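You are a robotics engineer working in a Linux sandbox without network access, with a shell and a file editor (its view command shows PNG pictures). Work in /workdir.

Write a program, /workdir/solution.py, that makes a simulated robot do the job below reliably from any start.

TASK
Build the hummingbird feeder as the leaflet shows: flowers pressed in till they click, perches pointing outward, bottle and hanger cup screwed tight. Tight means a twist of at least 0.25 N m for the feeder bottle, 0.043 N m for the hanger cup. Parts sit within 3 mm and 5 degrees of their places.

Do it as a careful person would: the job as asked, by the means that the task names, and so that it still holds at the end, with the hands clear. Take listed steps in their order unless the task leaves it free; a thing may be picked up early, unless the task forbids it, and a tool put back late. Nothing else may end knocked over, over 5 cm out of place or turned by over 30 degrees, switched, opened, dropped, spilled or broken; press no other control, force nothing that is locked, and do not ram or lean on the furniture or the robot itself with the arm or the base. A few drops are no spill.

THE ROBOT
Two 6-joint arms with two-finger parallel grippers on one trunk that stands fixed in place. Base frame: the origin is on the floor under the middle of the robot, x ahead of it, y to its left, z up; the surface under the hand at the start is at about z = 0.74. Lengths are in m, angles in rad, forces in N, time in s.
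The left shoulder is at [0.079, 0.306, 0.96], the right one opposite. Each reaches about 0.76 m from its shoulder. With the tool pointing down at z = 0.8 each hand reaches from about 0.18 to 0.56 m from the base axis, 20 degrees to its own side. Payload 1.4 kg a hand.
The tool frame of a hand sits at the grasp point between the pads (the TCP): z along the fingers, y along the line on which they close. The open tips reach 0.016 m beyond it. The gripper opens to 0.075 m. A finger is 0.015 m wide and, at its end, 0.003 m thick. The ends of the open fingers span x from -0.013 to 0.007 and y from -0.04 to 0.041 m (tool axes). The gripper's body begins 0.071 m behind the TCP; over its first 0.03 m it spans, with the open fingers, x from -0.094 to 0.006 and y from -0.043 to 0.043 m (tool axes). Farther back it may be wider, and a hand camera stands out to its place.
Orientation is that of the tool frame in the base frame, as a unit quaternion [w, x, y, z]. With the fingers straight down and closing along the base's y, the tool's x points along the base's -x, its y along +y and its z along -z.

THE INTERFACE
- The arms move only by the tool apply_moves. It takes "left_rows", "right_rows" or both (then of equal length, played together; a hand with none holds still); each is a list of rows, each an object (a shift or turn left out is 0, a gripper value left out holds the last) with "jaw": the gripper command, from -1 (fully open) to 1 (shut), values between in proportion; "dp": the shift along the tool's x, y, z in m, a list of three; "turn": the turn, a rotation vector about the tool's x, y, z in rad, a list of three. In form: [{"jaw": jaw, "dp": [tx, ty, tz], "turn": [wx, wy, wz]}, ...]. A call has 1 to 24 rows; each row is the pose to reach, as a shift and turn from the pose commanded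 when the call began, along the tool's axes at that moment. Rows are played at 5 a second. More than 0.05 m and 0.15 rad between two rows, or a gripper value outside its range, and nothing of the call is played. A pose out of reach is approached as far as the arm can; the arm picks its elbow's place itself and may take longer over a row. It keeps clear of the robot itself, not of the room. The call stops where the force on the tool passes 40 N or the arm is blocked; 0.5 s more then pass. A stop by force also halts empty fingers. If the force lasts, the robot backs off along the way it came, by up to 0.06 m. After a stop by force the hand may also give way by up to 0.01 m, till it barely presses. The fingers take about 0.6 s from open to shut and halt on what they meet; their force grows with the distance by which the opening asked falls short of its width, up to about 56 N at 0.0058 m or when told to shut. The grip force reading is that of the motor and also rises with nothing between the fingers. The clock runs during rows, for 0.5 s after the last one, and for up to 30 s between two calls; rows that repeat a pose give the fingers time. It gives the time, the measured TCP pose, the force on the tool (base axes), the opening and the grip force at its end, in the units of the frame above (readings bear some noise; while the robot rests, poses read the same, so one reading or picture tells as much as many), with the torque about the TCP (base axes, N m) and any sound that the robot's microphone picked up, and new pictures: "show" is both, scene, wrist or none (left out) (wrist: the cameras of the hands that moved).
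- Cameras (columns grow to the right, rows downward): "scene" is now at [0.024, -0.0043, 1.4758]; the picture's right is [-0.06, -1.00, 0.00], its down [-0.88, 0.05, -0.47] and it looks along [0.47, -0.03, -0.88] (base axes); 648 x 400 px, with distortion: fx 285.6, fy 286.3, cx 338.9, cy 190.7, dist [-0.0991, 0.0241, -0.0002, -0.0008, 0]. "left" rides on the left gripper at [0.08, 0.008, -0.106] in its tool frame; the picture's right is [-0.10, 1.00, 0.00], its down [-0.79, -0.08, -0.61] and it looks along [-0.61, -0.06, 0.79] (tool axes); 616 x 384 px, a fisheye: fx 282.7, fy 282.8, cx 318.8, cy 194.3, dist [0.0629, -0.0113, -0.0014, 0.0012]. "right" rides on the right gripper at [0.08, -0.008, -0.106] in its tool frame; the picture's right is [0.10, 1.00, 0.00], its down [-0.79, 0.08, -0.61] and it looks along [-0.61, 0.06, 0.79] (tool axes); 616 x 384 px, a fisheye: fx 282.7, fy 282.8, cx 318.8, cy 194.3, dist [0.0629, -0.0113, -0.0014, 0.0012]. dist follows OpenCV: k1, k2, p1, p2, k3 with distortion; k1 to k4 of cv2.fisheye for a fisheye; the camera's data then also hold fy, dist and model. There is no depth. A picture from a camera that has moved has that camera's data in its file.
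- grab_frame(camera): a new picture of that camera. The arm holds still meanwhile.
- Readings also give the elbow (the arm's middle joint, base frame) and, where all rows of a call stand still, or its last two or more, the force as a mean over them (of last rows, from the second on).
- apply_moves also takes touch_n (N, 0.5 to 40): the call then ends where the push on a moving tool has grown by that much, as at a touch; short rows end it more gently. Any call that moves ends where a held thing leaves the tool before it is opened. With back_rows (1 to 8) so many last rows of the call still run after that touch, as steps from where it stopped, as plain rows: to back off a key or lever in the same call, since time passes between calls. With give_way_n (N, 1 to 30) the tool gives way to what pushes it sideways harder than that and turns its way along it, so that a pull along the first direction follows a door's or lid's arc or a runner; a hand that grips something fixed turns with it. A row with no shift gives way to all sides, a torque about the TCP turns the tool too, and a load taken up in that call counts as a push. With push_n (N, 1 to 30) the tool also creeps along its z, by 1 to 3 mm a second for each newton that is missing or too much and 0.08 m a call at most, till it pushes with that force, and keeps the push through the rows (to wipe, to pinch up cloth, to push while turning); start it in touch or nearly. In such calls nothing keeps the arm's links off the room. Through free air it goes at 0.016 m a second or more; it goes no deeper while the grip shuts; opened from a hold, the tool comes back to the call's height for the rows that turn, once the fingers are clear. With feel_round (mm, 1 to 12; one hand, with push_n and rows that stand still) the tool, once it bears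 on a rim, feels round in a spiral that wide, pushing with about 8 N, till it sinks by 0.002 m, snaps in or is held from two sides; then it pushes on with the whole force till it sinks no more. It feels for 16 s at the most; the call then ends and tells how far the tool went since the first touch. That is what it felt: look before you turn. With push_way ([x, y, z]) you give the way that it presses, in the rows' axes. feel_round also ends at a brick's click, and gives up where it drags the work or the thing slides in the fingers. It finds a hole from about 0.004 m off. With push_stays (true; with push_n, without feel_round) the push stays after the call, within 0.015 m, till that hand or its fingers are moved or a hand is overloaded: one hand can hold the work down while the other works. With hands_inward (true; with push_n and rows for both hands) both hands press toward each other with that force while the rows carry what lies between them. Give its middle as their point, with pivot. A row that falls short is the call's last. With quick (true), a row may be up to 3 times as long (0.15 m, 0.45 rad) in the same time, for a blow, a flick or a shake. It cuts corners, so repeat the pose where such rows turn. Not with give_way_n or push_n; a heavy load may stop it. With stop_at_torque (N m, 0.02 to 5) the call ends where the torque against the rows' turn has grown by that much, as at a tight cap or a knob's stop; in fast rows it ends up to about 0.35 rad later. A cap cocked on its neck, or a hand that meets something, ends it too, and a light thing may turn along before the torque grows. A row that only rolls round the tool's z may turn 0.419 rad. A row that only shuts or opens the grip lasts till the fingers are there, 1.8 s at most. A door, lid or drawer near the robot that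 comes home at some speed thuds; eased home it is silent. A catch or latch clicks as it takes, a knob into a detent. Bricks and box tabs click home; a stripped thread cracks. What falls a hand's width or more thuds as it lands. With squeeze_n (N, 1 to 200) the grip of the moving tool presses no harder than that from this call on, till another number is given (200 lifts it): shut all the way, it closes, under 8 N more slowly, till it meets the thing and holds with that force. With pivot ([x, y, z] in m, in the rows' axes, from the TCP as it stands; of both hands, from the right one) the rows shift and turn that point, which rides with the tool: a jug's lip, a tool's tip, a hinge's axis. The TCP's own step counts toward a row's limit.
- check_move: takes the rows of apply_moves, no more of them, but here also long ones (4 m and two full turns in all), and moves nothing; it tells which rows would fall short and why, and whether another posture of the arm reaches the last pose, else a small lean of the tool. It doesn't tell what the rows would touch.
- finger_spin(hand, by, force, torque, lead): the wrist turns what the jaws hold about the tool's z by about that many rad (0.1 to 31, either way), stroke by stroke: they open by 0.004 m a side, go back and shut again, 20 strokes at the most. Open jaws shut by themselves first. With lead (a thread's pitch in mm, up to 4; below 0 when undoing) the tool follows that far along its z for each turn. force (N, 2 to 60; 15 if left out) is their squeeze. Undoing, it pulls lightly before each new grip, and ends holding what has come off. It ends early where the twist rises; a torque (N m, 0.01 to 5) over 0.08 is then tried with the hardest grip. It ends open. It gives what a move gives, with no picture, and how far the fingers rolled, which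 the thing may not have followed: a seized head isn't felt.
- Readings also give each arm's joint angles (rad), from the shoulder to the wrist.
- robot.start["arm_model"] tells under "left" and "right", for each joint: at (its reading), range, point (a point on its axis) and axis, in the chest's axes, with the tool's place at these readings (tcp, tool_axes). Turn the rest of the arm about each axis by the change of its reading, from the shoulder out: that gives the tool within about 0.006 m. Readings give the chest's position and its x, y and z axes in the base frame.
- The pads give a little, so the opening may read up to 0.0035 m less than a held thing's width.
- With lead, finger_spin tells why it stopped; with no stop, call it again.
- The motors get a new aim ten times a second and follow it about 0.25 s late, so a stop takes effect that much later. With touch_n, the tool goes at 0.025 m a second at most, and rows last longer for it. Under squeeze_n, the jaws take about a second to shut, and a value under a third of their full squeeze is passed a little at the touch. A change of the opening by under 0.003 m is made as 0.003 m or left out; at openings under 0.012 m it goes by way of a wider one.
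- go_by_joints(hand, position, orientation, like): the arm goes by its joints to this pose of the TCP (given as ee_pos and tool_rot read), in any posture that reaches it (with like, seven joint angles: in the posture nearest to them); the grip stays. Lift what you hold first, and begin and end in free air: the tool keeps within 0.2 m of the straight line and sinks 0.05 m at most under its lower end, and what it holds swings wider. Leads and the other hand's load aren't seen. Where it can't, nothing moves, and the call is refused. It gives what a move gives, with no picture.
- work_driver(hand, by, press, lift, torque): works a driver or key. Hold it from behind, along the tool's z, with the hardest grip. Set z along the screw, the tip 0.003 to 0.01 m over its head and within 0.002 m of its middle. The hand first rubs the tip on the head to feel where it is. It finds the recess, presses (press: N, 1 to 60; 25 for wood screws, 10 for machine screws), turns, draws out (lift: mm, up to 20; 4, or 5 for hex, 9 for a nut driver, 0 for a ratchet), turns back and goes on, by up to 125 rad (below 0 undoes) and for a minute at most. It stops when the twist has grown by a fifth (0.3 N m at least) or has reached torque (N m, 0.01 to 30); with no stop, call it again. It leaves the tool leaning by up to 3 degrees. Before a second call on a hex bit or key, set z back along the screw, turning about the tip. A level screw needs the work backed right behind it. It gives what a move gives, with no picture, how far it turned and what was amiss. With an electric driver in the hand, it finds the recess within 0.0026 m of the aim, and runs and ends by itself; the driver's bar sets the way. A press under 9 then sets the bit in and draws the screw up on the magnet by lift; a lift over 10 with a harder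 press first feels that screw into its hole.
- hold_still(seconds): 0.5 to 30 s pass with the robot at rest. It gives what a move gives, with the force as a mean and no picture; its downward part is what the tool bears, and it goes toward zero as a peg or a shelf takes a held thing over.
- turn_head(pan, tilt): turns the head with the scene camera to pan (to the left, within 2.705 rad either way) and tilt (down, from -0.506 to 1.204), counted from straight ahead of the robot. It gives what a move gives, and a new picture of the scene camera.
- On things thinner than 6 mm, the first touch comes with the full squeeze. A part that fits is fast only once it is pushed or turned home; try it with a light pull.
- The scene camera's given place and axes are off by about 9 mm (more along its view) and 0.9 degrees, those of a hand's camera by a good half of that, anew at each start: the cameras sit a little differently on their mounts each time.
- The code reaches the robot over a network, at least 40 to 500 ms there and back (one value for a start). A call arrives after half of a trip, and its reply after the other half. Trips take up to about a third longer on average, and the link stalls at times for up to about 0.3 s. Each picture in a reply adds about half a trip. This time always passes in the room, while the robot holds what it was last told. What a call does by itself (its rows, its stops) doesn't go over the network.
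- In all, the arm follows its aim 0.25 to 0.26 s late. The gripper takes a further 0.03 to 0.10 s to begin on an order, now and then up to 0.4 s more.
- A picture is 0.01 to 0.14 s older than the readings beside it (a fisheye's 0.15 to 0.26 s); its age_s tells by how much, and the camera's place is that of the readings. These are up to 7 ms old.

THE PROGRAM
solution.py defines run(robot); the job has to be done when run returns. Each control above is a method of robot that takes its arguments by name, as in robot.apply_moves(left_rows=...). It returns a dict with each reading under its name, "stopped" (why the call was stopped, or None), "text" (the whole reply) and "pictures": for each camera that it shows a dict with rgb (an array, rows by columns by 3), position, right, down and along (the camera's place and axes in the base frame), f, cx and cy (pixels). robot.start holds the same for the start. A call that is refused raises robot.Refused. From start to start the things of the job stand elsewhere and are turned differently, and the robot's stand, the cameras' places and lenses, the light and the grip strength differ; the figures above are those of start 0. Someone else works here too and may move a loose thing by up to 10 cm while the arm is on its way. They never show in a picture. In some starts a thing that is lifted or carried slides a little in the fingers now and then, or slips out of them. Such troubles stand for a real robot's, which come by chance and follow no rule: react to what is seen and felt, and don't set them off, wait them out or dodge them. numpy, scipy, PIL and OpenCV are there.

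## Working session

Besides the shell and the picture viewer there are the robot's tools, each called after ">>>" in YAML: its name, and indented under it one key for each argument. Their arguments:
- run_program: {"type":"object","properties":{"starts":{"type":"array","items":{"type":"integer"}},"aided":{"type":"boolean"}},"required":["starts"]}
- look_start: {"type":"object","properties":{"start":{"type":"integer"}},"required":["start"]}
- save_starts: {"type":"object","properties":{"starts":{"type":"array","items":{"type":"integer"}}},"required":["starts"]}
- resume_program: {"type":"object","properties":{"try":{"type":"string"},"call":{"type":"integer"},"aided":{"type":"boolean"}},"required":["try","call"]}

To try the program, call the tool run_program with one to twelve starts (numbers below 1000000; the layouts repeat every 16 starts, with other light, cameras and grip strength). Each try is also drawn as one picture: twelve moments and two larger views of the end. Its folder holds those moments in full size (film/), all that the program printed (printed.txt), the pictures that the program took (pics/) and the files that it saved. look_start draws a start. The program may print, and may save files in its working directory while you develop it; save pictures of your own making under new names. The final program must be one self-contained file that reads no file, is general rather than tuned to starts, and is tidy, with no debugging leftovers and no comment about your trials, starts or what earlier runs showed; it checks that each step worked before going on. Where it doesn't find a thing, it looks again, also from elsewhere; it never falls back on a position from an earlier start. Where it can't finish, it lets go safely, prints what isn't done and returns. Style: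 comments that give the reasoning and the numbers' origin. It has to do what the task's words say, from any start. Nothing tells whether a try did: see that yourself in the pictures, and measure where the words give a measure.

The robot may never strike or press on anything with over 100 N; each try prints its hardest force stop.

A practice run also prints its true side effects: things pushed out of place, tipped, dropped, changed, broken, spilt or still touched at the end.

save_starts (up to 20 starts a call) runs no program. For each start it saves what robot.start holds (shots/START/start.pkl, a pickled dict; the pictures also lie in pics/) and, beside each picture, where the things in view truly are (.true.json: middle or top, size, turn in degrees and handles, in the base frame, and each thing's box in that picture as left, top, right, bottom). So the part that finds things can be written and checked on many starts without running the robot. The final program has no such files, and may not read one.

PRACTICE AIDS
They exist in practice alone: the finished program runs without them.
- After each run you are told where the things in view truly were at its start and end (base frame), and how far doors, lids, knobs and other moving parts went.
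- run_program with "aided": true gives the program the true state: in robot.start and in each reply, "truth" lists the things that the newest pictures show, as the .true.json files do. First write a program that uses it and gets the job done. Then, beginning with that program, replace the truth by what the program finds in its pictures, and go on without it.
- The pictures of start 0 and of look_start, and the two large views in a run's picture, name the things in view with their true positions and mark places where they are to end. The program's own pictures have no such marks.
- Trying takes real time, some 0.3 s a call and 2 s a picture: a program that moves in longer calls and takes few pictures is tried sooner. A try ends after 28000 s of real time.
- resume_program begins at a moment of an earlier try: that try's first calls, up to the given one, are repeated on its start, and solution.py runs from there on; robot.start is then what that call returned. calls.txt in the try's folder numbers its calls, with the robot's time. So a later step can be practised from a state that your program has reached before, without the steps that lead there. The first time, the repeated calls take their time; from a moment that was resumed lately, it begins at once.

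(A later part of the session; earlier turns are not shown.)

>>> run_program:
  starts: [64,65,66,67,68,69,70,71,72,73,74,75]

```text
start 64: the program ran to its end; ended at 1842 s after 1002 calls; force stops 0; side effects: none; picture: runs/046_start64/film.png
truly, at the start (base frame, m): feeder basin middle [0.497, -0.066, 0.76], turned 170.0 degrees; feeder cover middle [0.427, 0.24, 0.749], turned -121.0 degrees; feeder perch middle [0.526, -0.517, 0.747], turned 135.0 degrees; feeder perch middle [0.503, -0.237, 0.754], turned 57.0 degrees; feeder perch middle [0.437, -0.424, 0.747], turned -76.0 degrees; feeder flower middle [0.537, 0.044, 0.752], turned 21.0 degrees; feeder flower middle [0.582, 0.303, 0.76], turned 163.0 degrees; feeder flower middle [0.595, 0.153, 0.752], turned -148.0 degrees; feeder bottle middle [0.36, -0.111, 0.767], turned 82.0 degrees; hanger cup middle [0.363, -0.239, 0.763], turned 65.0 degrees; bottle rack middle [0.43, -0.26, 0.755], turned -90.0 degrees; perch board middle [0.555, -0.33, 0.755], turned -90.0 degrees; flower board middle [0.559, 0.215, 0.752], turned -91.0 degrees
truly, at the end (base frame, m): feeder basin middle [0.385, 0.052, 0.76], turned 101.0 degrees; feeder cover middle [0.378, 0.051, 0.775], turned -19.0 degrees; feeder perch middle [0.324, 0.112, 0.761], turned 131.0 degrees; feeder perch middle [0.457, 0.066, 0.761], turned 11.0 degrees; feeder perch middle [0.351, -0.026, 0.761], turned -109.0 degrees; feeder flower middle [0.364, 0.013, 0.772], turned -79.0 degrees; feeder flower middle [0.416, 0.058, 0.772], turned 100.0 degrees; feeder flower middle [0.351, 0.081, 0.772], turned 162.0 degrees; feeder bottle middle [0.377, 0.05, 0.837], turned 156.0 degrees; hanger cup middle [0.377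, 0.05, 0.929], turned -50.0 degrees; bottle rack middle [0.43, -0.26, 0.755], turned -90.0 degrees; new diaphragm middle [0.46, -0.73, 0.749], turned -90.0 degrees; perch board middle [0.555, -0.33, 0.755], turned -90.0 degrees; flower board middle [0.559, 0.215, 0.752], turned -91.0 degrees
Trying again: the perch is not on its seat.
Trying again: the left arm cannot reach that far.
Trying again: the right arm has no room to turn the bottle.
undone [] real 2075 cpu 143

start 65: the program ran to its end; ended at 3735 s after 2418 calls; force stops 0; side effects: none; picture: runs/046_start65/film.png
truly, at the start (base frame, m): feeder basin middle [0.469, -0.022, 0.76], turned 91.0 degrees; feeder cover middle [0.338, 0.165, 0.749], turned 26.0 degrees; feeder perch middle [0.54, -0.304, 0.754], turned -51.0 degrees; feeder perch middle [0.364, -0.39, 0.747], turned 105.0 degrees; feeder perch middle [0.495, -0.446, 0.754], turned -161.0 degrees; feeder flower middle [0.485, 0.329, 0.752], turned 28.0 degrees; feeder flower middle [0.302, 0.035, 0.752], turned -11.0 degrees; feeder flower middle [0.458, 0.178, 0.752], turned 105.0 degrees; feeder bottle middle [0.495, -0.15, 0.768], turned -173.0 degrees; hanger cup middle [0.391, -0.426, 0.767], turned 53.0 degrees; bottle rack middle [0.358, -0.231, 0.755], turned -103.0 degrees; perch board middle [0.505, -0.33, 0.755], turned -90.0 degrees; flower board middle [0.512, 0.223, 0.752], turned -101.0 degrees; water filter leaflet middle [0.681, -0.29, 0.873], turned 90.0 degrees; feeder leaflet middle [0.688, 0.159, 0.873], turned -90.0 degrees
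truly, at the end (base frame, m): feeder basin middle [0.348, -0.015, 0.76], turned -101.0 degrees; feeder cover middle [0.356, -0.016, 0.775], turned 19.0 degrees; feeder perch middle [0.383, -0.093, 0.761], turned -71.0 degrees; feeder perch middle [0.409, 0.045, 0.761], turned 49.0 degrees; feeder perch middle [0.276, -0.002, 0.761], turned 169.0 degrees; feeder flower middle [0.382, 0.014, 0.772], turned -100.0 degrees; feeder flower middle [0.317, -0.009, 0.772], turned 110.0 degrees; feeder flower middle [0.37, -0.054, 0.772], turned -42.0 degrees; feeder bottle middle [0.356, -0.017, 0.837], turned 41.0 degrees; hanger cup middle [0.356, -0.017, 0.929], turned -74.0 degrees; bottle rack middle [0.358, -0.231, 0.755], turned -103.0 degrees; perch board middle [0.505, -0.33, 0.755], turned -90.0 degrees; flower board middle [0.514, 0.224, 0.752], turned -99.0 degrees
Trying again: the perch is not on its seat.
Trying again: the right arm stopped: stopped in row 7 (right hand): the held thing left the tool; the commanded pose is now the measured one.
Trying again: the perch cannot be brought to its seat.
Trying again: the left camera does not find the perch.
Trying again: the left camera does not find the perch.
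Trying again: the left fingers have not closed on the perch.
Trying again: the left fingers have not closed on the perch.
Trying again: the perch is not on its seat.
Trying again: the left fingers have not closed on the perch.
Trying again: the perch is not on its seat.
Trying again: the perch is not on its seat.
Trying again: the perch is not on its seat.
Trying again: the perch is not on its seat.
Trying again: the perch is not on its seat.
Trying again: the perch is not on its seat.
Trying again: the perch is not on its seat.
Trying again: the perch is not on its seat.
Trying again: the right camera does not find the hanger cup.
Trying again: no hand can mount the hanger cup as it is held.
Trying again: the left arm finds no free way.
Trying again: no hand can mount the hanger cup as it is held.
Trying again: no hand can mount the hanger cup as it is held.
Trying again: no hand can mount the hanger cup as it is held.
Trying again: the right camera does not find the hanger cup.
Giving up the left arm finds no free way
undone [] real 4027 cpu 356

start 66: the program ran to its end; ended at 1491 s after 839 calls; force stops 0; side effects: none; picture: runs/046_start66/film.png
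truly, at the start (base frame, m): feeder basin middle [0.584, -0.005, 0.76], turned 0.0 degrees; feeder cover middle [0.437, 0.076, 0.749], turned -97.0 degrees; feeder perch middle [0.62, -0.194, 0.751], turned 97.0 degrees; feeder perch middle [0.632, -0.33, 0.763], turned 62.0 degrees; feeder perch middle [0.413, -0.431, 0.747], turned -140.0 degrees; feeder flower middle [0.482, 0.232, 0.752], turned 18.0 degrees; feeder flower middle [0.559, 0.227, 0.752], turned 167.0 degrees; feeder flower middle [0.42, -0.042, 0.752], turned 5.0 degrees; feeder bottle middle [0.428, -0.244, 0.775], turned 72.0 degrees; hanger cup middle [0.448, -0.095, 0.763], turned 179.0 degrees; bottle rack middle [0.451, -0.247, 0.755], turned -104.0 degrees; flower board middle [0.602, 0.247, 0.752], turned -101.0 degrees; perch board middle [0.618, -0.313, 0.755], turned -89.0 degrees
truly, at the end (base frame, m): feeder basin middle [0.438, 0.183, 0.76], turned 147.0 degrees; feeder cover middle [0.434, 0.176, 0.775], turned 27.0 degrees; feeder perch middle [0.62, -0.194, 0.751], turned 97.0 degrees; feeder perch middle [0.353, 0.18, 0.761], turned 177.0 degrees; feeder perch middle [0.477, 0.245, 0.761], turned 57.0 degrees; feeder flower middle [0.452, 0.141, 0.772], turned 146.0 degrees; feeder flower middle [0.455, 0.21, 0.772], turned -33.0 degrees; feeder flower middle [0.394, 0.178, 0.772], turned 147.0 degrees; feeder bottle middle [0.428, -0.244, 0.775], turned 72.0 degrees; hanger cup middle [0.448, -0.095, 0.763], turned 179.0 degrees; bottle rack middle [0.451, -0.247, 0.755], turned -104.0 degrees; new diaphragm middle [0.51, -0.68, 0.749], turned -90.0 degrees
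Trying again: no hand can mount the perch as it is held.
Trying again: the right camera does not find the perch.
Trying again: there is no way to take and mount a perch.
Trying again: there is no way to take and mount a perch.
Trying again: there is no way to take and mount a perch.
Trying again: there is no way to take and mount a perch.
Trying again: there is no way to take and mount a perch.
Trying again: there is no way to take and mount a perch.
Trying again: there is no way to take and mount a perch.
Trying again: there is no way to take and mount a perch.
Trying again: there is no way to take and mount a perch.
Trying again: there is no way to take and mount a perch.
Trying again: there is no way to take and mount a perch.
Trying again: there is no way to take and mount a perch.
Giving up there is no way to take and mount a perch
undone ['perch 2', 'bottle', 'hanger cup'] real 1413 cpu 108

start 67: the program ran to its end; ended at 2341 s after 1273 calls; force stops 0; side effects: none; picture: runs/046_start67/film.png
truly, at the start (base frame, m): feeder basin middle [0.517, -0.108, 0.76], turned -86.0 degrees; feeder cover middle [0.444, 0.091, 0.749], turned -85.0 degrees; feeder perch middle [0.539, -0.451, 0.755], turned 111.0 degrees; feeder perch middle [0.48, -0.55, 0.747], turned -124.0 degrees; feeder perch middle [0.337, -0.277, 0.747], turned -175.0 degrees; feeder flower middle [0.444, 0.19, 0.752], turned -4.0 degrees; feeder flower middle [0.512, 0.286, 0.752], turned -29.0 degrees; feeder flower middle [0.529, 0.196, 0.752], turned -23.0 degrees; feeder bottle middle [0.38, -0.181, 0.768], turned 84.0 degrees; hanger cup middle [0.389, -0.404, 0.767], turned 156.0 degrees; bottle rack middle [0.444, -0.304, 0.755], turned -86.0 degrees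; perch board middle [0.568, -0.368, 0.755], turned -88.0 degrees; flower board middle [0.568, 0.176, 0.752], turned -86.0 degrees
truly, at the end (base frame, m): feeder basin middle [0.384, 0.053, 0.76], turned 0.0 degrees; feeder cover middle [0.384, 0.062, 0.775], turned 0.0 degrees; feeder perch middle [0.454, 0.103, 0.761], turned 30.0 degrees; feeder perch middle [0.314, 0.102, 0.761], turned 150.0 degrees; feeder perch middle [0.384, -0.019, 0.761], turned -90.0 degrees; feeder flower middle [0.419, 0.082, 0.772], turned 0.0 degrees; feeder flower middle [0.384, 0.022, 0.772], turned 121.0 degrees; feeder flower middle [0.349, 0.082, 0.772], turned -120.0 degrees; feeder bottle middle [0.384, 0.062, 0.837], turned 34.0 degrees; hanger cup middle [0.384, 0.062, 0.929], turned -90.0 degrees; bottle rack middle [0.444, -0.304, 0.755], turned -86.0 degrees; perch board middle [0.569, -0.368, 0.755], turned -88.0 degrees; new diaphragm middle [0.46, -0.78, 0.749], turned -90.0 degrees
Trying again: the right hand does not get to the perch.
Trying again: the right fingers have not closed on the perch.
Trying again: the right fingers have not closed on the perch.
Trying again: the perch is not on its seat.
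Trying again: the perch is not on its seat.
Trying again: the perch is not on its seat.
Trying again: the perch is not on its seat.
Trying again: the perch is not on its seat.
Trying again: the perch is not on its seat.
Trying again: the perch is not on its seat.
Trying again: the left camera does not find the bottle.
undone [] real 2573 cpu 167

start 68: the program ran to its end; ended at 1022 s after 610 calls; force stops 0; side effects: none; picture: runs/046_start68/film.png
truly, at the start (base frame, m): feeder basin middle [0.46, -0.032, 0.76], turned -166.0 degrees; feeder cover middle [0.457, 0.195, 0.749], turned 37.0 degrees; feeder perch middle [0.566, -0.297, 0.751], turned -167.0 degrees; feeder perch middle [0.626, -0.204, 0.751], turned -91.0 degrees; feeder perch middle [0.526, -0.394, 0.747], turned 23.0 degrees; feeder flower middle [0.653, 0.291, 0.752], turned 4.0 degrees; feeder flower middle [0.601, 0.245, 0.76], turned 149.0 degrees; feeder flower middle [0.576, 0.31, 0.752], turned -147.0 degrees; feeder bottle middle [0.394, -0.251, 0.768], turned -122.0 degrees; hanger cup middle [0.549, -0.143, 0.767], turned -135.0 degrees; bottle rack middle [0.48, -0.26, 0.755], turned -90.0 degrees; perch board middle [0.605, -0.33, 0.755], turned -90.0 degrees; flower board middle [0.61, 0.19, 0.752], turned -90.0 degrees
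truly, at the end (base frame, m): feeder basin middle [0.435, 0.194, 0.76], turned -39.0 degrees; feeder cover middle [0.44, 0.201, 0.775], turned 81.0 degrees; feeder perch middle [0.52, 0.188, 0.761], turned -9.0 degrees; feeder perch middle [0.626, -0.204, 0.751], turned -91.0 degrees; feeder perch middle [0.389, 0.138, 0.761], turned -130.0 degrees; feeder flower middle [0.48, 0.194, 0.772], turned 113.0 degrees; feeder flower middle [0.415, 0.17, 0.772], turned 110.0 degrees; feeder flower middle [0.426, 0.238, 0.772], turned -39.0 degrees; feeder bottle middle [0.394, -0.251, 0.768], turned -122.0 degrees; hanger cup middle [0.549, -0.143, 0.767], turned -135.0 degrees; bottle rack middle [0.48, -0.26, 0.755], turned -90.0 degrees; new diaphragm middle [0.51, -0.73, 0.749], turned -90.0 degrees; perch board middle [0.605, -0.33, 0.755], turned -90.0 degrees
Trying again: the right camera does not find the perch.
Trying again: no hand can mount the perch as it is held.
Trying again: the perch is not on its seat.
Trying again: there is no way to take and mount a perch.
Trying again: there is no way to take and mount a perch.
Trying again: there is no way to take and mount a perch.
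Trying again: there is no way to take and mount a perch.
Trying again: there is no way to take and mount a perch.
Trying again: there is no way to take and mount a perch.
Trying again: there is no way to take and mount a perch.
Trying again: there is no way to take and mount a perch.
Trying again: there is no way to take and mount a perch.
Trying again: there is no way to take and mount a perch.
Trying again: there is no way to take and mount a perch.
Trying again: there is no way to take and mount a perch.
Giving up there is no way to take and mount a perch
undone ['perch 1', 'bottle', 'hanger cup'] real 989 cpu 95

start 69: the program ran to its end; ended at 2034 s after 1063 calls; force stops 0; side effects: none; picture: runs/046_start69/film.png
truly, at the start (base frame, m): feeder basin middle [0.417, -0.17, 0.76], turned -90.0 degrees; feeder cover middle [0.274, 0.066, 0.749], turned 124.0 degrees; feeder perch middle [0.44, -0.293, 0.75], turned -40.0 degrees; feeder perch middle [0.389, -0.544, 0.747], turned 87.0 degrees; feeder perch middle [0.485, -0.41, 0.751], turned 160.0 degrees; feeder flower middle [0.274, -0.065, 0.752], turned -139.0 degrees; feeder flower middle [0.498, 0.204, 0.752], turned -34.0 degrees; feeder flower middle [0.386, 0.08, 0.752], turned 31.0 degrees; feeder bottle middle [0.29, -0.201, 0.768], turned 42.0 degrees; hanger cup middle [0.261, -0.406, 0.763], turned -107.0 degrees; bottle rack middle [0.33, -0.36, 0.755], turned -90.0 degrees; perch board middle [0.455, -0.43, 0.755], turned -90.0 degrees; flower board middle [0.465, 0.119, 0.752], turned -85.0 degrees; water filter leaflet middle [0.631, -0.39, 0.873], turned 90.0 degrees
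truly, at the end (base frame, m): feeder basin middle [0.373, -0.077, 0.76], turned -40.0 degrees; feeder cover middle [0.379, -0.071, 0.775], turned -160.0 degrees; feeder perch middle [0.352, 0.006, 0.761], turned 110.0 degrees; feeder perch middle [0.327, -0.132, 0.761], turned -130.0 degrees; feeder perch middle [0.459, -0.085, 0.761], turned -10.0 degrees; feeder flower middle [0.418, -0.078, 0.772], turned -101.0 degrees; feeder flower middle [0.353, -0.101, 0.772], turned -159.0 degrees; feeder flower middle [0.366, -0.033, 0.772], turned -160.0 degrees; feeder bottle middle [0.379, -0.07, 0.837], turned -137.0 degrees; hanger cup middle [0.379, -0.07, 0.929], turned 78.0 degrees; bottle rack middle [0.33, -0.36, 0.755], turned -90.0 degrees; perch board middle [0.455, -0.43, 0.755], turned -90.0 degrees; water filter leaflet middle [0.631, -0.39, 0.873], turned 90.0 degrees; new diaphragm middle [0.36, -0.83, 0.749], turned -90.0 degrees
Trying again: the right arm finds no free way.
Trying again: the left hand does not get to the hanger cup.
undone [] real 2222 cpu 147

start 70: the program ran to its end; ended at 1904 s after 989 calls; force stops 0; side effects: none; picture: runs/046_start70/film.png
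truly, at the start (base frame, m): feeder basin middle [0.417, -0.07, 0.76], turned -90.0 degrees; feeder cover middle [0.316, 0.143, 0.749], turned 62.0 degrees; feeder perch middle [0.454, -0.2, 0.751], turned -142.0 degrees; feeder perch middle [0.456, -0.342, 0.765], turned 160.0 degrees; feeder perch middle [0.478, -0.528, 0.747], turned -85.0 degrees; feeder flower middle [0.44, 0.029, 0.752], turned 78.0 degrees; feeder flower middle [0.489, 0.104, 0.752], turned 53.0 degrees; feeder flower middle [0.246, 0.035, 0.752], turned -37.0 degrees; feeder bottle middle [0.242, -0.003, 0.768], turned -73.0 degrees; hanger cup middle [0.32, -0.42, 0.763], turned -170.0 degrees; bottle rack middle [0.33, -0.26, 0.755], turned -90.0 degrees; perch board middle [0.455, -0.33, 0.755], turned -90.0 degrees; flower board middle [0.462, 0.191, 0.752], turned -94.0 degrees; water filter leaflet middle [0.631, -0.29, 0.873], turned 90.0 degrees; feeder leaflet middle [0.637, 0.153, 0.873], turned -92.0 degrees
truly, at the end (base frame, m): feeder basin middle [0.385, -0.057, 0.76], turned -97.0 degrees; feeder cover middle [0.393, -0.059, 0.775], turned 22.0 degrees; feeder perch middle [0.426, -0.133, 0.761], turned -66.0 degrees; feeder perch middle [0.313, -0.049, 0.761], turned 173.0 degrees; feeder perch middle [0.442, 0.007, 0.761], turned 53.0 degrees; feeder flower middle [0.418, -0.026, 0.772], turned -97.0 degrees; feeder flower middle [0.354, -0.053, 0.772], turned -156.0 degrees; feeder flower middle [0.409, -0.095, 0.772], turned 144.0 degrees; feeder bottle middle [0.394, -0.058, 0.837], turned -107.0 degrees; hanger cup middle [0.394, -0.058, 0.929], turned -37.0 degrees; bottle rack middle [0.33, -0.26, 0.755], turned -90.0 degrees; perch board middle [0.455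, -0.33, 0.755], turned -90.0 degrees; new diaphragm middle [0.36, -0.73, 0.749], turned -90.0 degrees; flower board middle [0.461, 0.191, 0.752], turned -94.0 degrees; water filter leaflet middle [0.631, -0.29, 0.873], turned 90.0 degrees
Trying again: the right camera does not find the flower.
Trying again: the perch is not on its seat.
Trying again: the perch is not on its seat.
Trying again: the right arm finds no free way.
undone [] real 2088 cpu 147

start 71: the program ran to its end; ended at 1565 s after 981 calls; force stops 0; side effects: none; picture: runs/046_start71/film.png
truly, at the start (base frame, m): feeder basin middle [0.475, 0.03, 0.76], turned -91.0 degrees; feeder cover middle [0.402, 0.311, 0.749], turned -42.0 degrees; feeder perch middle [0.551, -0.126, 0.755], turned 151.0 degrees; feeder perch middle [0.551, -0.259, 0.755], turned 124.0 degrees; feeder perch middle [0.554, -0.395, 0.747], turned -71.0 degrees; feeder flower middle [0.468, 0.187, 0.752], turned 139.0 degrees; feeder flower middle [0.514, 0.364, 0.752], turned 28.0 degrees; feeder flower middle [0.408, 0.132, 0.752], turned -102.0 degrees; feeder bottle middle [0.345, -0.261, 0.768], turned 66.0 degrees; hanger cup middle [0.429, -0.304, 0.763], turned 86.0 degrees; new diaphragm middle [0.46, -0.63, 0.749], turned -90.0 degrees; flower board middle [0.56, 0.29, 0.752], turned -90.0 degrees; bottle rack middle [0.43, -0.16, 0.755], turned -90.0 degrees; feeder leaflet middle [0.729, 0.25, 0.873], turned -90.0 degrees
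truly, at the end (base frame, m): feeder basin middle [0.387, 0.069, 0.76], turned 137.0 degrees; feeder cover middle [0.381, 0.063, 0.775], turned 137.0 degrees; feeder perch middle [0.436, 0.122, 0.761], turned 47.0 degrees; feeder perch middle [0.302, 0.081, 0.761], turned 167.0 degrees; feeder perch middle [0.405, -0.015, 0.761], turned -73.0 degrees; feeder flower middle [0.392, 0.025, 0.772], turned -104.0 degrees; feeder flower middle [0.342, 0.072, 0.772], turned -103.0 degrees; feeder flower middle [0.408, 0.092, 0.772], turned 75.0 degrees; feeder bottle middle [0.381, 0.063, 0.837], turned 100.0 degrees; hanger cup middle [0.381, 0.063, 0.929], turned -48.0 degrees; new diaphragm middle [0.46, -0.63, 0.749], turned -90.0 degrees; flower board middle [0.56, 0.29, 0.752], turned -90.0 degrees; bottle rack middle [0.43, -0.16, 0.755], turned -90.0 degrees
Trying again: the flower is not on its seat.
Trying again: the perch is not on its seat.
Trying again: the perch is not on its seat.
Trying again: the perch is not on its seat.
undone [] real 1813 cpu 128

start 72: the program ran to its end; ended at 1969 s after 1138 calls; force stops 0; side effects: none; picture: runs/046_start72/film.png
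truly, at the start (base frame, m): feeder basin middle [0.36, 0.009, 0.76], turned -95.0 degrees; feeder cover middle [0.265, 0.178, 0.749], turned -83.0 degrees; feeder perch middle [0.396, -0.25, 0.763], turned -15.0 degrees; feeder perch middle [0.255, -0.398, 0.747], turned 49.0 degrees; feeder perch middle [0.387, -0.17, 0.763], turned -13.0 degrees; feeder flower middle [0.283, 0.27, 0.752], turned 92.0 degrees; feeder flower middle [0.336, 0.201, 0.752], turned 170.0 degrees; feeder flower middle [0.187, 0.082, 0.752], turned 134.0 degrees; feeder bottle middle [0.184, -0.175, 0.768], turned -1.0 degrees; hanger cup middle [0.259, -0.213, 0.771], turned 122.0 degrees; bottle rack middle [0.25, -0.21, 0.755], turned -100.0 degrees; perch board middle [0.404, -0.266, 0.755], turned -78.0 degrees; water filter leaflet middle [0.581, -0.24, 0.873], turned 90.0 degrees; flower board middle [0.385, 0.239, 0.752], turned -95.0 degrees; feeder leaflet middle [0.564, 0.2, 0.873], turned -92.0 degrees
truly, at the end (base frame, m): feeder basin middle [0.328, 0.002, 0.76], turned -55.0 degrees; feeder cover middle [0.335, 0.007, 0.775], turned -174.0 degrees; feeder perch middle [0.269, -0.04, 0.761], turned -145.0 degrees; feeder perch middle [0.328, 0.088, 0.761], turned 95.0 degrees; feeder perch middle [0.409, -0.028, 0.761], turned -26.0 degrees; feeder flower middle [0.332, 0.047, 0.772], turned 6.0 degrees; feeder flower middle [0.303, -0.016, 0.772], turned 5.0 degrees; feeder flower middle [0.372, -0.01, 0.772], turned 95.0 degrees; feeder bottle middle [0.335, 0.007, 0.837], turned 138.0 degrees; hanger cup middle [0.262, -0.236, 0.771], turned 138.0 degrees; new diaphragm middle [0.31, -0.68, 0.749], turned -90.0 degrees; bottle rack middle [0.241, -0.228,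 0.755], turned -98.0 degrees; perch board middle [0.404, -0.266, 0.755], turned -78.0 degrees; flower board middle [0.385, 0.239, 0.752], turned -95.0 degrees; valve leaflet middle [0.579, -0.68, 0.873], turned -90.0 degrees; water filter leaflet middle [0.581, -0.24, 0.873], turned 90.0 degrees
Trying again: the flower has not clicked.
Trying again: the perch is not on its seat.
Trying again: the perch is not on its seat.
Trying again: the left hand does not get to the hanger cup.
Trying again: the left hand does not get to the hanger cup.
Trying again: the left arm finds no free way.
Trying again: the left arm finds no free way.
Trying again: the left hand does not get to the hanger cup.
Trying again: the left hand does not get to the hanger cup.
Trying again: there is no way to take and mount a hanger cup.
Trying again: the left hand does not get to the hanger cup.
Trying again: the left hand does not get to the hanger cup.
Trying again: the right hand does not get to the hanger cup.
Trying again: the left arm finds no free way.
Trying again: the right arm stopped: stopped in row 9 (right hand): the held thing left the tool; the commanded pose is now the measured one.
Giving up the right arm stopped: stopped in row 9 (right hand): the held thing left the tool; the commanded pose is now the measured one
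undone ['hanger cup'] real 1950 cpu 183

start 73: the program ran to its end; ended at 1907 s after 1023 calls; force stops 0; side effects: none; picture: runs/046_start73/film.png
truly, at the start (base frame, m): feeder basin middle [0.386, -0.122, 0.76], turned -94.0 degrees; feeder cover middle [0.27, 0.07, 0.749], turned 42.0 degrees; feeder perch middle [0.406, -0.259, 0.755], turned -153.0 degrees; feeder perch middle [0.335, -0.535, 0.747], turned 109.0 degrees; feeder perch middle [0.345, -0.477, 0.747], turned 19.0 degrees; feeder flower middle [0.408, 0.286, 0.752], turned -65.0 degrees; feeder flower middle [0.45, 0.173, 0.752], turned 149.0 degrees; feeder flower middle [0.252, -0.15, 0.752], turned -127.0 degrees; feeder bottle middle [0.214, -0.242, 0.773], turned -100.0 degrees; hanger cup middle [0.235, -0.461, 0.763], turned -76.0 degrees; bottle rack middle [0.28, -0.31, 0.755], turned -90.0 degrees; flower board middle [0.41, 0.14, 0.752], turned -90.0 degrees; perch board middle [0.405, -0.362, 0.755], turned -88.0 degrees; feeder leaflet middle [0.589, 0.1, 0.873], turned -89.0 degrees; water filter leaflet middle [0.581, -0.34, 0.873], turned 90.0 degrees
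truly, at the end (base frame, m): feeder basin middle [0.356, -0.11, 0.76], turned -45.0 degrees; feeder cover middle [0.362, -0.104, 0.775], turned 75.0 degrees; feeder perch middle [0.305, -0.162, 0.761], turned -135.0 degrees; feeder perch middle [0.441, -0.123, 0.761], turned -10.0 degrees; feeder perch middle [0.34, -0.026, 0.761], turned 106.0 degrees; feeder flower middle [0.334, -0.133, 0.772], turned 77.0 degrees; feeder flower middle [0.401, -0.114, 0.772], turned 136.0 degrees; feeder flower middle [0.352, -0.065, 0.772], turned -106.0 degrees; feeder bottle middle [0.362, -0.104, 0.837], turned -163.0 degrees; hanger cup middle [0.362, -0.104, 0.929], turned -166.0 degrees; bottle rack middle [0.283, -0.32, 0.755], turned -91.0 degrees; perch board middle [0.405, -0.362, 0.755], turned -88.0 degrees; new diaphragm middle [0.31, -0.78, 0.749], turned -90.0 degrees; water filter leaflet middle [0.581, -0.34, 0.873], turned 90.0 degrees; flower board middle [0.41, 0.14, 0.752], turned -90.0 degrees
Trying again: the perch is not on its seat.
Trying again: the perch is not on its seat.
Trying again: the perch is not on its seat.
Trying again: the right arm finds no free way.
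Trying again: no hand can mount the hanger cup as it is held.
Trying again: the right arm finds no free way.
undone [] real 2128 cpu 158

start 74: the program ran to its end; ended at 5311 s after 3140 calls; force stops 0; side effects: hb hanger on the floor; picture: runs/046_start74/film.png
truly, at the start (base frame, m): feeder basin middle [0.429, -0.064, 0.76], turned -89.0 degrees; feeder cover middle [0.309, 0.177, 0.749], turned -150.0 degrees; feeder perch middle [0.285, -0.237, 0.747], turned -117.0 degrees; feeder perch middle [0.568, -0.313, 0.753], turned 108.0 degrees; feeder perch middle [0.383, -0.503, 0.747], turned -34.0 degrees; feeder flower middle [0.509, 0.04, 0.752], turned -125.0 degrees; feeder flower middle [0.42, 0.263, 0.752], turned -95.0 degrees; feeder flower middle [0.334, -0.084, 0.752], turned -4.0 degrees; feeder bottle middle [0.362, -0.308, 0.776], turned 89.0 degrees; hanger cup middle [0.331, -0.369, 0.771], turned -132.0 degrees; bottle rack middle [0.37, -0.303, 0.755], turned -105.0 degrees; perch board middle [0.505, -0.33, 0.755], turned -90.0 degrees; flower board middle [0.51, 0.19, 0.752], turned -90.0 degrees; water filter leaflet middle [0.681, -0.29, 0.873], turned 90.0 degrees; feeder leaflet middle [0.685, 0.15, 0.873], turned -89.0 degrees; new diaphragm middle [0.41, -0.73, 0.749], turned -90.0 degrees
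truly, at the end (base frame, m): feeder basin middle [0.39, -0.056, 0.76], turned 11.0 degrees; feeder cover middle [0.388, -0.047, 0.775], turned 12.0 degrees; feeder perch middle [0.404, -0.127, 0.761], turned -79.0 degrees; feeder perch middle [0.449, 0.005, 0.761], turned 41.0 degrees; feeder perch middle [0.311, -0.021, 0.761], turned 161.0 degrees; feeder flower middle [0.396, -0.087, 0.772], turned 71.0 degrees; feeder flower middle [0.35, -0.034, 0.772], turned 131.0 degrees; feeder flower middle [0.418, -0.021, 0.772], turned -111.0 degrees; feeder bottle middle [0.388, -0.048, 0.837], turned 105.0 degrees; bottle rack middle [0.381, -0.302, 0.755], turned -106.0 degrees; perch board middle [0.505, -0.33, 0.755], turned -90.0 degrees; new diaphragm middle [0.41, -0.73, 0.749], turned -90.0 degrees; flower board middle [0.51, 0.19, 0.752], turned -90.0 degrees
Trying again: the perch is not on its seat.
Trying again: the perch is not on its seat.
Trying again: the right camera does not find the bottle.
Trying again: the right hand does not get to the bottle.
Trying again: the right camera does not find the bottle.
Trying again: the left hand does not get to the bottle.
Trying again: there is no way to take and mount a hanger cup.
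Trying again: there is no way to take and mount a hanger cup.
Trying again: there is no way to take and mount a hanger cup.
Trying again: there is no way to take and mount a hanger cup.
Trying again: there is no way to take and mount a hanger cup.
Trying again: there is no way to take and mount a hanger cup.
Trying again: there is no way to take and mount a hanger cup.
Trying again: there is no way to take and mount a hanger cup.
Trying again: there is no way to take and mount a hanger cup.
Trying again: there is no way to take and mount a hanger cup.
Trying again: there is no way to take and mount a hanger cup.
Trying again: there is no way to take and mount a hanger cup.
Giving up there is no way to take and mount a hanger cup
undone ['hanger cup'] real 4735 cpu 642

start 75: the program ran to its end; ended at 1682 s after 887 calls; force stops 0; side effects: none; picture: runs/046_start75/film.png
truly, at the start (base frame, m): feeder basin middle [0.425, 0.039, 0.76], turned -79.0 degrees; feeder cover middle [0.338, 0.229, 0.749], turned 70.0 degrees; feeder perch middle [0.464, -0.422, 0.747], turned -174.0 degrees; feeder perch middle [0.42, -0.168, 0.765], turned 72.0 degrees; feeder perch middle [0.231, -0.102, 0.747], turned 139.0 degrees; feeder flower middle [0.365, 0.338, 0.752], turned 27.0 degrees; feeder flower middle [0.307, 0.109, 0.752], turned 20.0 degrees; feeder flower middle [0.276, 0.053, 0.752], turned 66.0 degrees; feeder bottle middle [0.252, -0.2, 0.768], turned -107.0 degrees; hanger cup middle [0.296, -0.292, 0.763], turned -121.0 degrees; bottle rack middle [0.33, -0.16, 0.755], turned -90.0 degrees; perch board middle [0.454, -0.233, 0.755], turned -89.0 degrees; flower board middle [0.46, 0.29, 0.752], turned -90.0 degrees; water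 filter leaflet middle [0.631, -0.19, 0.873], turned 90.0 degrees; feeder leaflet middle [0.638, 0.257, 0.873], turned -90.0 degrees
truly, at the end (base frame, m): feeder basin middle [0.372, 0.055, 0.76], turned -108.0 degrees; feeder cover middle [0.38, 0.052, 0.775], turned 12.0 degrees; feeder perch middle [0.303, 0.077, 0.761], turned 162.0 degrees; feeder perch middle [0.398, -0.027, 0.761], turned -78.0 degrees; feeder perch middle [0.44, 0.107, 0.761], turned 42.0 degrees; feeder flower middle [0.41, 0.079, 0.772], turned -108.0 degrees; feeder flower middle [0.342, 0.064, 0.772], turned -169.0 degrees; feeder flower middle [0.389, 0.013, 0.772], turned -17.0 degrees; feeder bottle middle [0.38, 0.052, 0.837], turned -80.0 degrees; hanger cup middle [0.38, 0.052, 0.929], turned -21.0 degrees; new diaphragm middle [0.36, -0.63, 0.749], turned -90.0 degrees; flower board middle [0.46, 0.29, 0.752], turned -90.0 degrees; perch board middle [0.454, -0.233, 0.755], turned -89.0 degrees; bottle rack middle [0.33, -0.16, 0.755], turned -90.0 degrees; valve leaflet middle [0.629, -0.63, 0.873], turned -90.0 degrees; valve bonnet middle [0.41, -0.85, 0.832], turned -90.0 degrees
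Trying again: the perch is not on its seat.
Trying again: the perch is not on its seat.
undone [] real 1920 cpu 128
```

```bash
cd /workdir; for s in 64 65 67 68 70 71 72 73 74 75; do echo "== $s"; grep -E "in_place perch" runs/046_start$s/log.txt | cut -c1-70 | tr '\n' ';' | sed 's/in_place perch//g; s/aside/a/g; s/height/h/g; s/angle/g/g'; echo; done
```

```text
== 64
[372]  3 a 4.0 h 4.3 g 2.3;[397]  3 a 0.3 h -0.1 g 1.6;[432]  2 a 1.4 h -0.1 g 1.0;[486]  1 a 1.5 h 0.5 g 1.2;[988]  1 a 1.0 h -0.3 g 0.3;[992]  2 a 0.9 h -1.2 g 3.0;[999]  3 a 0.3 h -0.1 g 0.9;
== 65
[382]  3 a 4.5 h 2.2 g 4.6;[1200]  3 a 2.6 h 3.3 g 3.2;[1224]  3 a 1.4 h -0.5 g 2.4;[1319]  2 a 3.2 h 3.4 g 2.1;[1347]  2 a 2.4 h 3.8 g 2.9;[1397]  2 a 2.4 h 4.1 g 2.9;[1425]  2 a 2.7 h 4.6 g 3.0;[1453]  2 a 2.2 h 4.2 g 2.7;[1502]  2 a 3.1 h 5.6 g 3.2;[1527]  2 a 4.1 h 7.3 g 3.9;[1566]  2 a 6.9 h 7.5 g 2.6;[1624]  2 a 2.1 h 2.0 g 3.7;[1705]  1 a 1.3 h -0.0 g 1.4;[2414]  1 a 0.1 h -0.2 g 0.3;
== 67
[378]  2 a 2.1 h -1.0 g 1.8;[509]  3 a 3.0 h 0.5 g 2.1;[639]  1 a 3.6 h 3.4 g 3.0;[682]  1 a 4.5 h 4.4 g 4.0;[725]  1 a 4.3 h 5.0 g 1.8;[748]  1 a 4.5 h 5.6 g 2.1;[797]  1 a 3.5 h 3.9 g 2.0;[819]  1 a 4.0 h 5.2 g 3.4;[859]  1 a 3.1 h 3.6 g 2.1;[897]  1 a 0.3 h -0.3 g 0.7;[1257]  1 a 0.2 h -0.3 g 0.7;[1261]  2 a 0.2 h 0.0 g 0.6;[1270]  3 a 0.6 h 0.0 g 1.0;
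== 68
[379]  3 a 2.0 h 0.2 g 2.6;[506]  2 a 4.4 h 1.9 g 2.8;[544]  2 a 0.7 h 1.7 g 1.2;
== 70
[502]  3 a 0.7 h -1.5 g 0.7;[535]  1 a 1.6 h -1.3 g 1.3;[571]  2 a 0.2 h 3.4 g 10.4;[594]  2 a 4.7 h 5.4 g 2.6;[616]  2 a 1.5 h -0.5 g 1.1;[977]  1 a 0.3 h -0.1 g 0.9;[982]  2 a 0.6 h 0.0 g 1.6;[985]  3 a 0.2 h -0.1 g 0.8;
== 71
[438]  3 a 0.3 h -0.7 g 1.0;[473]  1 a 1.6 h -1.2 g 3.3;[553]  2 a 0.6 h 2.8 g 8.1;[575]  2 a 4.4 h 4.5 g 3.6;[597]  2 a 3.5 h 5.3 g 3.7;[645]  2 a 1.8 h 2.2 g 1.7;[971]  1 a 0.0 h 0.0 g 0.7;[974]  2 a 0.3 h 0.1 g 1.2;[978]  3 a 0.2 h -0.3 g 0.8;
== 72
[446]  3 a 1.0 h 1.7 g 1.6;[486]  1 a 5.8 h 5.8 g 2.2;[526]  1 a 4.8 h 1.5 g 5.4;[560]  1 a 2.7 h 0.2 g 2.6;[641]  2 a 1.4 h -0.7 g 2.7;
== 73
[361]  3 a 0.5 h -0.6 g 0.9;[392]  2 a 1.5 h -1.0 g 2.4;[424]  1 a 0.3 h 2.5 g 6.9;[446]  1 a 4.0 h 6.3 g 3.3;[467]  1 a 3.1 h 5.2 g 3.2;[508]  1 a 1.1 h -1.1 g 2.7;[1014]  1 a 0.3 h -0.3 g 0.5;[1018]  2 a 0.2 h 0.0 g 0.7;[1021]  3 a 0.3 h 0.2 g 3.2;
== 74
[375]  3 a 1.4 h -0.6 g 2.7;[407]  2 a 1.1 h 2.1 g 7.1;[429]  2 a 1.4 h 0.4 g 2.5;[507]  1 a 2.9 h 3.1 g 1.6;[528]  1 a 1.0 h -1.0 g 0.7;
== 75
[326]  3 a 3.0 h 3.2 g 1.7;[348]  3 a 1.5 h 1.5 g 1.2;[396]  2 a 2.5 h 0.3 g 2.4;[478]  1 a 2.5 h 2.5 g 1.8;[501]  1 a 1.1 h -0.6 g 1.3;[874]  1 a 0.5 h -0.3 g 0.4;[877]  2 a 0.2 h -0.2 g 0.8;[884]  3 a 0.2 h -0.1 g 0.6;
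```

```bash
cd /workdir; awk -F'[][]' '$2>=545 && $2<=650' runs/046_start71/log.txt | grep -v -E "sup 0.00 n 0" | cut -c1-190 | head -90; python dev/ov.py 046:71 '055*perch*' '057*perch*' '059*perch*' '064*perch*' '097*perch*'
```

```text
[545] <plunge aim [-32.5  56.3   3.4] at [ 0.4 -0.   6.4] mouth 18.0 F [0.4 0.3 0.4]
[546] obs R basin ok sup 0.75 0.75 n 645 rel [0.0 0.0 -0.1 mm 0.2 -0.1 0.0 deg] own 0.1 0.7s
[546] obs R perch9 ok sup 0.78 n 41 rel [-0.1 -0.0 0.1 mm -0.1 0.1 -0.1 deg] own 0.1 0.0s
[546] <watch 2/1 in base (-32.6 56.5 9.7 | yaw 120.0 tilt 0.2) sd [0.4 0.2 0.2 mm 0.2 0.2 0.2 deg] F 0.4
[548] <press [-0. -0. -8.] z 42.5 F [-0.5, -0.7, 6.5] w 13.3
[549] <press [ -0.  -0. -14.] z 41.0 F [0.4, 0.9, 13.8] w 13.3
[553] obs R basin ok sup 0.59 0.61 0.61 0.30 0.25 n 744 rel [1.4 -1.2 0.2 mm -0.2 0.0 -0.6 deg] own 0.5 2.5s
[553] obs R perch9 ok sup 0.18 0.72 0.77 0.75 0.75 0.73 0.76 0.71 0.74 0.70 0.73 0.73 0.76 0.72 n 49 rel [-0.4 -0.7 -3.3 mm 0.3 6.9 0.9 deg] own 3.3 0.4s
[553] <watch 2/1 in base (-32.0 56.6 6.2 | yaw 121.1 tilt 8.0) sd [1.7 0.3 0.6 mm 0.4 0.5 0.4 deg] F 0.0
[553] in_place perch 2 aside 0.6 height 2.8 angle 8.1
[553] FAILED the perch is not on its seat
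[558] obs S basin ok sup 0.78 n 413 rel [0.4 0.2 2.0 mm -0.2 0.2 -0.3 deg] own 1.1 0.1s
[558] <plan_slide (383.5 80.9 0.7 | yaw -108.0 tilt 0.0) unease 0.9 edge 0.301 none
[558] >grasp left perch9 (446.0 93.6 7.4 | yaw 13.3 tilt 8.0) k60 w13 at [-0.666  0.    40.949] z [ 0.259  0.    -0.966] open 29 tilt 7 c 0.0
[563] obs L perch9 ok sup 0.65 0.78 n 83 rel [-2.6 0.2 -0.0 mm -1.2 -5.1 -0.9 deg] own 2.6 0.1s
[564] settle l ok 0 [0.2 -0.0 0.1 mm 0.0 -0.1 0.1 deg] -> [0.2 -0.0 0.1 mm 0.0 -0.1 0.1 deg]
[565] obs L perch9 ok sup 0.77 n 74 rel [-0.2 -0.3 0.2 mm -0.4 0.1 -0.1 deg] own 0.4 0.0s
[566] settle l ok 0 [-0.5 0.5 -1.0 mm 0.1 0.1 0.0 deg] -> [-0.5 0.5 -1.0 mm 0.1 0.1 0.0 deg]
[570] <press [-0. -0. -8.] z 46.9 F [-0.5, 0.2, 7.8] w 13.3
[571] <press [ -0.  -0. -14.] z 45.3 F [0.2, 0.1, 13.5] w 13.3
[575] obs L basin ok sup 0.71 0.72 n 614 rel [0.3 -0.3 0.4 mm -0.0 0.0 -0.2 deg] own 0.1 0.6s
[575] obs L perch9 ok sup 0.71 0.72 n 69 rel [-0.4 0.1 0.4 mm -0.0 0.2 0.0 deg] own 0.6 0.1s
[575] <watch 2/1 in base (-30.0 52.7 7.9 | yaw 120.9 tilt 3.4) sd [0.9 0.3 0.8 mm 0.5 0.3 0.3 deg] F -0.2
[575] in_place perch 2 aside 4.4 height 4.5 angle 3.6
[575] FAILED the perch is not on its seat
[579] obs S basin ok sup 0.79 n 407 rel [0.2 -0.2 0.9 mm 0.1 0.1 -0.1 deg] own 0.2 0.1s
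[579] <plan_slide (383.5 80.8 1.0 | yaw -108.1 tilt 0.0) unease 0.9 edge 0.301 none
[579] >grasp left perch9 (443.8 93.1 8.2 | yaw 12.8 tilt 3.2) k62 w13 at [ 2.   0.  41.3] z [ 0.  0. -1.] open 29 tilt 3 c 0.0
[584] obs L perch9 ok sup 0.80 n 84 rel [0.1 -0.3 0.4 mm 0.1 0.0 0.2 deg] own 0.1 0.1s
[585] settle l ok 0 [0.7 -0.6 -0.4 mm -0.1 0.1 -0.1 deg] -> [0.7 -0.6 -0.4 mm -0.1 0.1 -0.1 deg]
[586] obs L perch9 ok sup 0.81 n 89 rel [0.2 -0.2 -0.0 mm -0.0 -0.1 0.0 deg] own 0.1 0.0s
[588] settle l ok 1 [1.5 -0.3 1.3 mm -0.2 0.1 -0.2 deg] -> [-0.2 -0.3 -0.8 mm -0.0 -0.1 -0.2 deg]
[592] <press [-0. -0. -8.] z 47.2 F [-1.4, 0.9, 5.4] w 13.3
[593] <press [ -0.  -0. -14.] z 45.7 F [1.4, 0.4, 14.5] w 13.3
[597] obs L basin ok sup 0.72 0.71 n 581 rel [-0.5 -1.3 0.5 mm -0.4 0.1 -0.2 deg] own 0.2 0.5s
[597] obs L perch9 ok sup 0.77 0.77 n 78 rel [-0.4 0.1 0.9 mm -0.0 0.1 -0.1 deg] own 1.0 0.1s
[597] <watch 2/1 in base (-30.8 53.2 8.7 | yaw 121.1 tilt 3.5) sd [0.8 0.3 1.0 mm 0.6 0.5 0.3 deg] F -1.0
[597] in_place perch 2 aside 3.5 height 5.3 angle 3.7
[597] FAILED the perch is not on its seat
[601] obs S basin ok sup 0.81 n 409 rel [0.0 -0.0 0.3 mm 0.1 0.0 -0.1 deg] own 0.1 0.1s
[601] <plan_slide (383.5 80.8 1.3 | yaw -108.2 tilt 0.0) unease 5.9 edge 0.301 -> (383.5 80.8 1.3 | yaw -158.2 tilt 0.0) 0.9
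[601] >grasp left basin (383.5 80.8 1.3 | yaw -108.2 tilt 0.0) k3 w17 at [68.   0.  24.3] z [ 0.  0. -1.] open 33 tilt 0 c 5.0
[606] obs L basin ok sup 0.77 n 597 rel [-0.3 0.2 -0.8 mm -0.3 -0.1 -0.0 deg] own 0.1 0.2s
[607] settle l ok 0 [-0.6 0.7 0.6 mm 0.1 0.1 0.1 deg] -> [-0.6 0.7 0.6 mm 0.1 0.1 0.1 deg]
[608] obs L basin ok sup 0.75 0.75 n 658 rel [-0.1 0.2 -0.2 mm -0.1 -0.1 -0.2 deg] own 0.0 0.6s
[609] settle l ok 0 [0.1 0.1 0.4 mm 0.2 0.1 0.3 deg] -> [0.1 0.1 0.4 mm 0.2 0.1 0.3 deg]
[616] obs L basin ok sup 0.74 0.76 n 630 rel [2.2 0.4 1.8 mm -0.2 -0.3 0.1 deg] own 2.3 0.8s
[616] <plan_slide (381.8 76.6 1.1 | yaw -158.0 tilt 0.1) unease 0.9 edge 0.301 none
[616] <plan 
[616] >grasp left perch9 (430.2 38.8 9.7 | yaw -37.0 tilt 3.8) k60 w13 at [-0.666  0.    40.949] z [ 0.259  0.    -0.966] open 29 tilt 11 c 0.0
[621] obs L perch9 ok sup 0.52 0.89 n 77 rel [-0.8 -0.5 -3.4 mm 0.7 -1.3 0.1 deg] own 2.3 0.1s
[622] settle l ok 0 [0.5 0.1 -0.3 mm 0.1 0.0 -0.1 deg] -> [0.5 0.1 -0.3 mm 0.1 0.0 -0.1 deg]
[623] obs L perch9 ok sup 0.88 n 72 rel [0.3 0.5 -0.7 mm -0.0 -0.4 -0.2 deg] own 0.5 0.0s
[624] settle l ok 0 [0.3 0.6 0.2 mm -0.1 0.2 0.1 deg] -> [0.3 0.6 0.2 mm -0.1 0.2 0.1 deg]
[628] obs L perch9 ok sup 0.82 n 90 rel [1.6 -0.3 -0.8 mm -0.1 -0.6 -0.2 deg] own 1.8 0.0s
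[628] CHECKPOINT held0 t=962 cpu=96
[628] <take width 13.3 grip off [-0.2 0.2 1.9 mm 0.2 -0.3 0.2 deg]
[628] CHECKPOINT held perch9 t=962 cpu=96
[628] <fetch None
[628] >insert left seat [-32.5    56.292   3.4  ] basin (380.5 77.3 0.4 | yaw -158.0 tilt 0.1)
[631] obs L basin ok sup 0.81 n 427 rel [1.0 0.3 0.8 mm 0.3 -0.3 0.1 deg] own 0.8 0.2s
[631] obs L perch9 ok sup 0.84 n 93 rel [0.8 -0.1 -0.6 mm -0.0 -0.2 0.0 deg] own 1.0 0.1s
[631] <watch 2/1 in base (-33.1 57.2 37.6 | yaw 120.2 tilt 0.6) sd [0.4 0.2 0.4 mm 0.3 0.2 0.2 deg] F -0.6
[633] obs L basin ok sup 0.79 n 523 rel [0.1 -0.4 -0.9 mm -0.1 0.2 0.0 deg] own 0.3 0.4s
[633] obs L perch9 ok sup 0.83 n 81 rel [0.0 -0.0 -0.0 mm -0.1 -0.0 -0.0 deg] own 0.1 0.1s
[633] <watch 2/1 in base (-32.6 55.5 26.4 | yaw 120.1 tilt 0.1) sd [0.4 0.1 0.3 mm 0.3 0.2 0.2 deg] F 0.6
[635] settle l ok 2 [0.6 -0.4 -2.0 mm -0.0 -0.1 -0.1 deg] -> [0.5 -0.2 1.3 mm 0.0 -0.2 -0.2 deg]
[637] <plunge aim [-32.5  56.3   3.4] at [0.3 0.  5.2] mouth 18.0 F [ 0.3 -0.7  0.8]
[638] obs L basin ok sup 0.77 n 587 rel [-0.2 -0.1 0.1 mm -0.1 0.2 0.1 deg] own 0.1 0.3s
[638] obs L perch9 ok sup 0.82 n 53 rel [0.1 0.0 -0.1 mm 0.1 0.0 0.0 deg] own 0.1 0.1s
[638] <watch 2/1 in base (-32.5 56.8 8.4 | yaw 119.9 tilt 0.2) sd [0.4 0.2 0.3 mm 0.2 0.2 0.2 deg] F 0.8
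[640] <press [-0. -0. -8.] z 46.5 F [-0.1, 0.1, 6.4] w 13.3
[641] <press [ -0.  -0. -14.] z 45.2 F [1.2, -0.8, 11.4] w 13.3
[645] obs L basin ok sup 0.76 0.76 n 627 rel [-0.1 -0.3 0.7 mm -0.0 -0.1 -0.0 deg] own 0.2 1.3s
[645] obs L perch9 ok sup 0.55 0.90 n 69 rel [-1.8 0.5 -2.6 mm 1.0 1.3 -0.2 deg] own 3.2 0.1s
[645] <watch 2/1 in base (-31.5 54.8 5.6 | yaw 119.9 tilt 1.7) sd [0.8 0.3 0.7 mm 0.4 0.3 0.3 deg] F -1.5
[645] in_place perch 2 aside 1.8 height 2.2 angle 1.7
[645] CHECKPOINT mounted perch 2 t=981 cpu=98
[645] <mount None
[645] CHECKPOINT stage bottle t=981 cpu=98
[645] >work_through 
[649] obs S basin ok sup 0.75 0.75 n 420 rel [0.1 -0.0 0.8 mm -0.1 0.1 0.0 deg] own 0.4 1.1s
[649] <plan_slide (380.0 77.3 1.4 | yaw -157.9 tilt 0.0) unease 1.1 edge 0.301 none
[649] <plan 
[649] >grasp right bottle (380.8 -183.8 27.3 | yaw 67.9 tilt 89.4) k26 w55 at [ 4.8  0.  42. ] z [-1.  0. -0.] open 71 tilt 1 c 0.0
7
```

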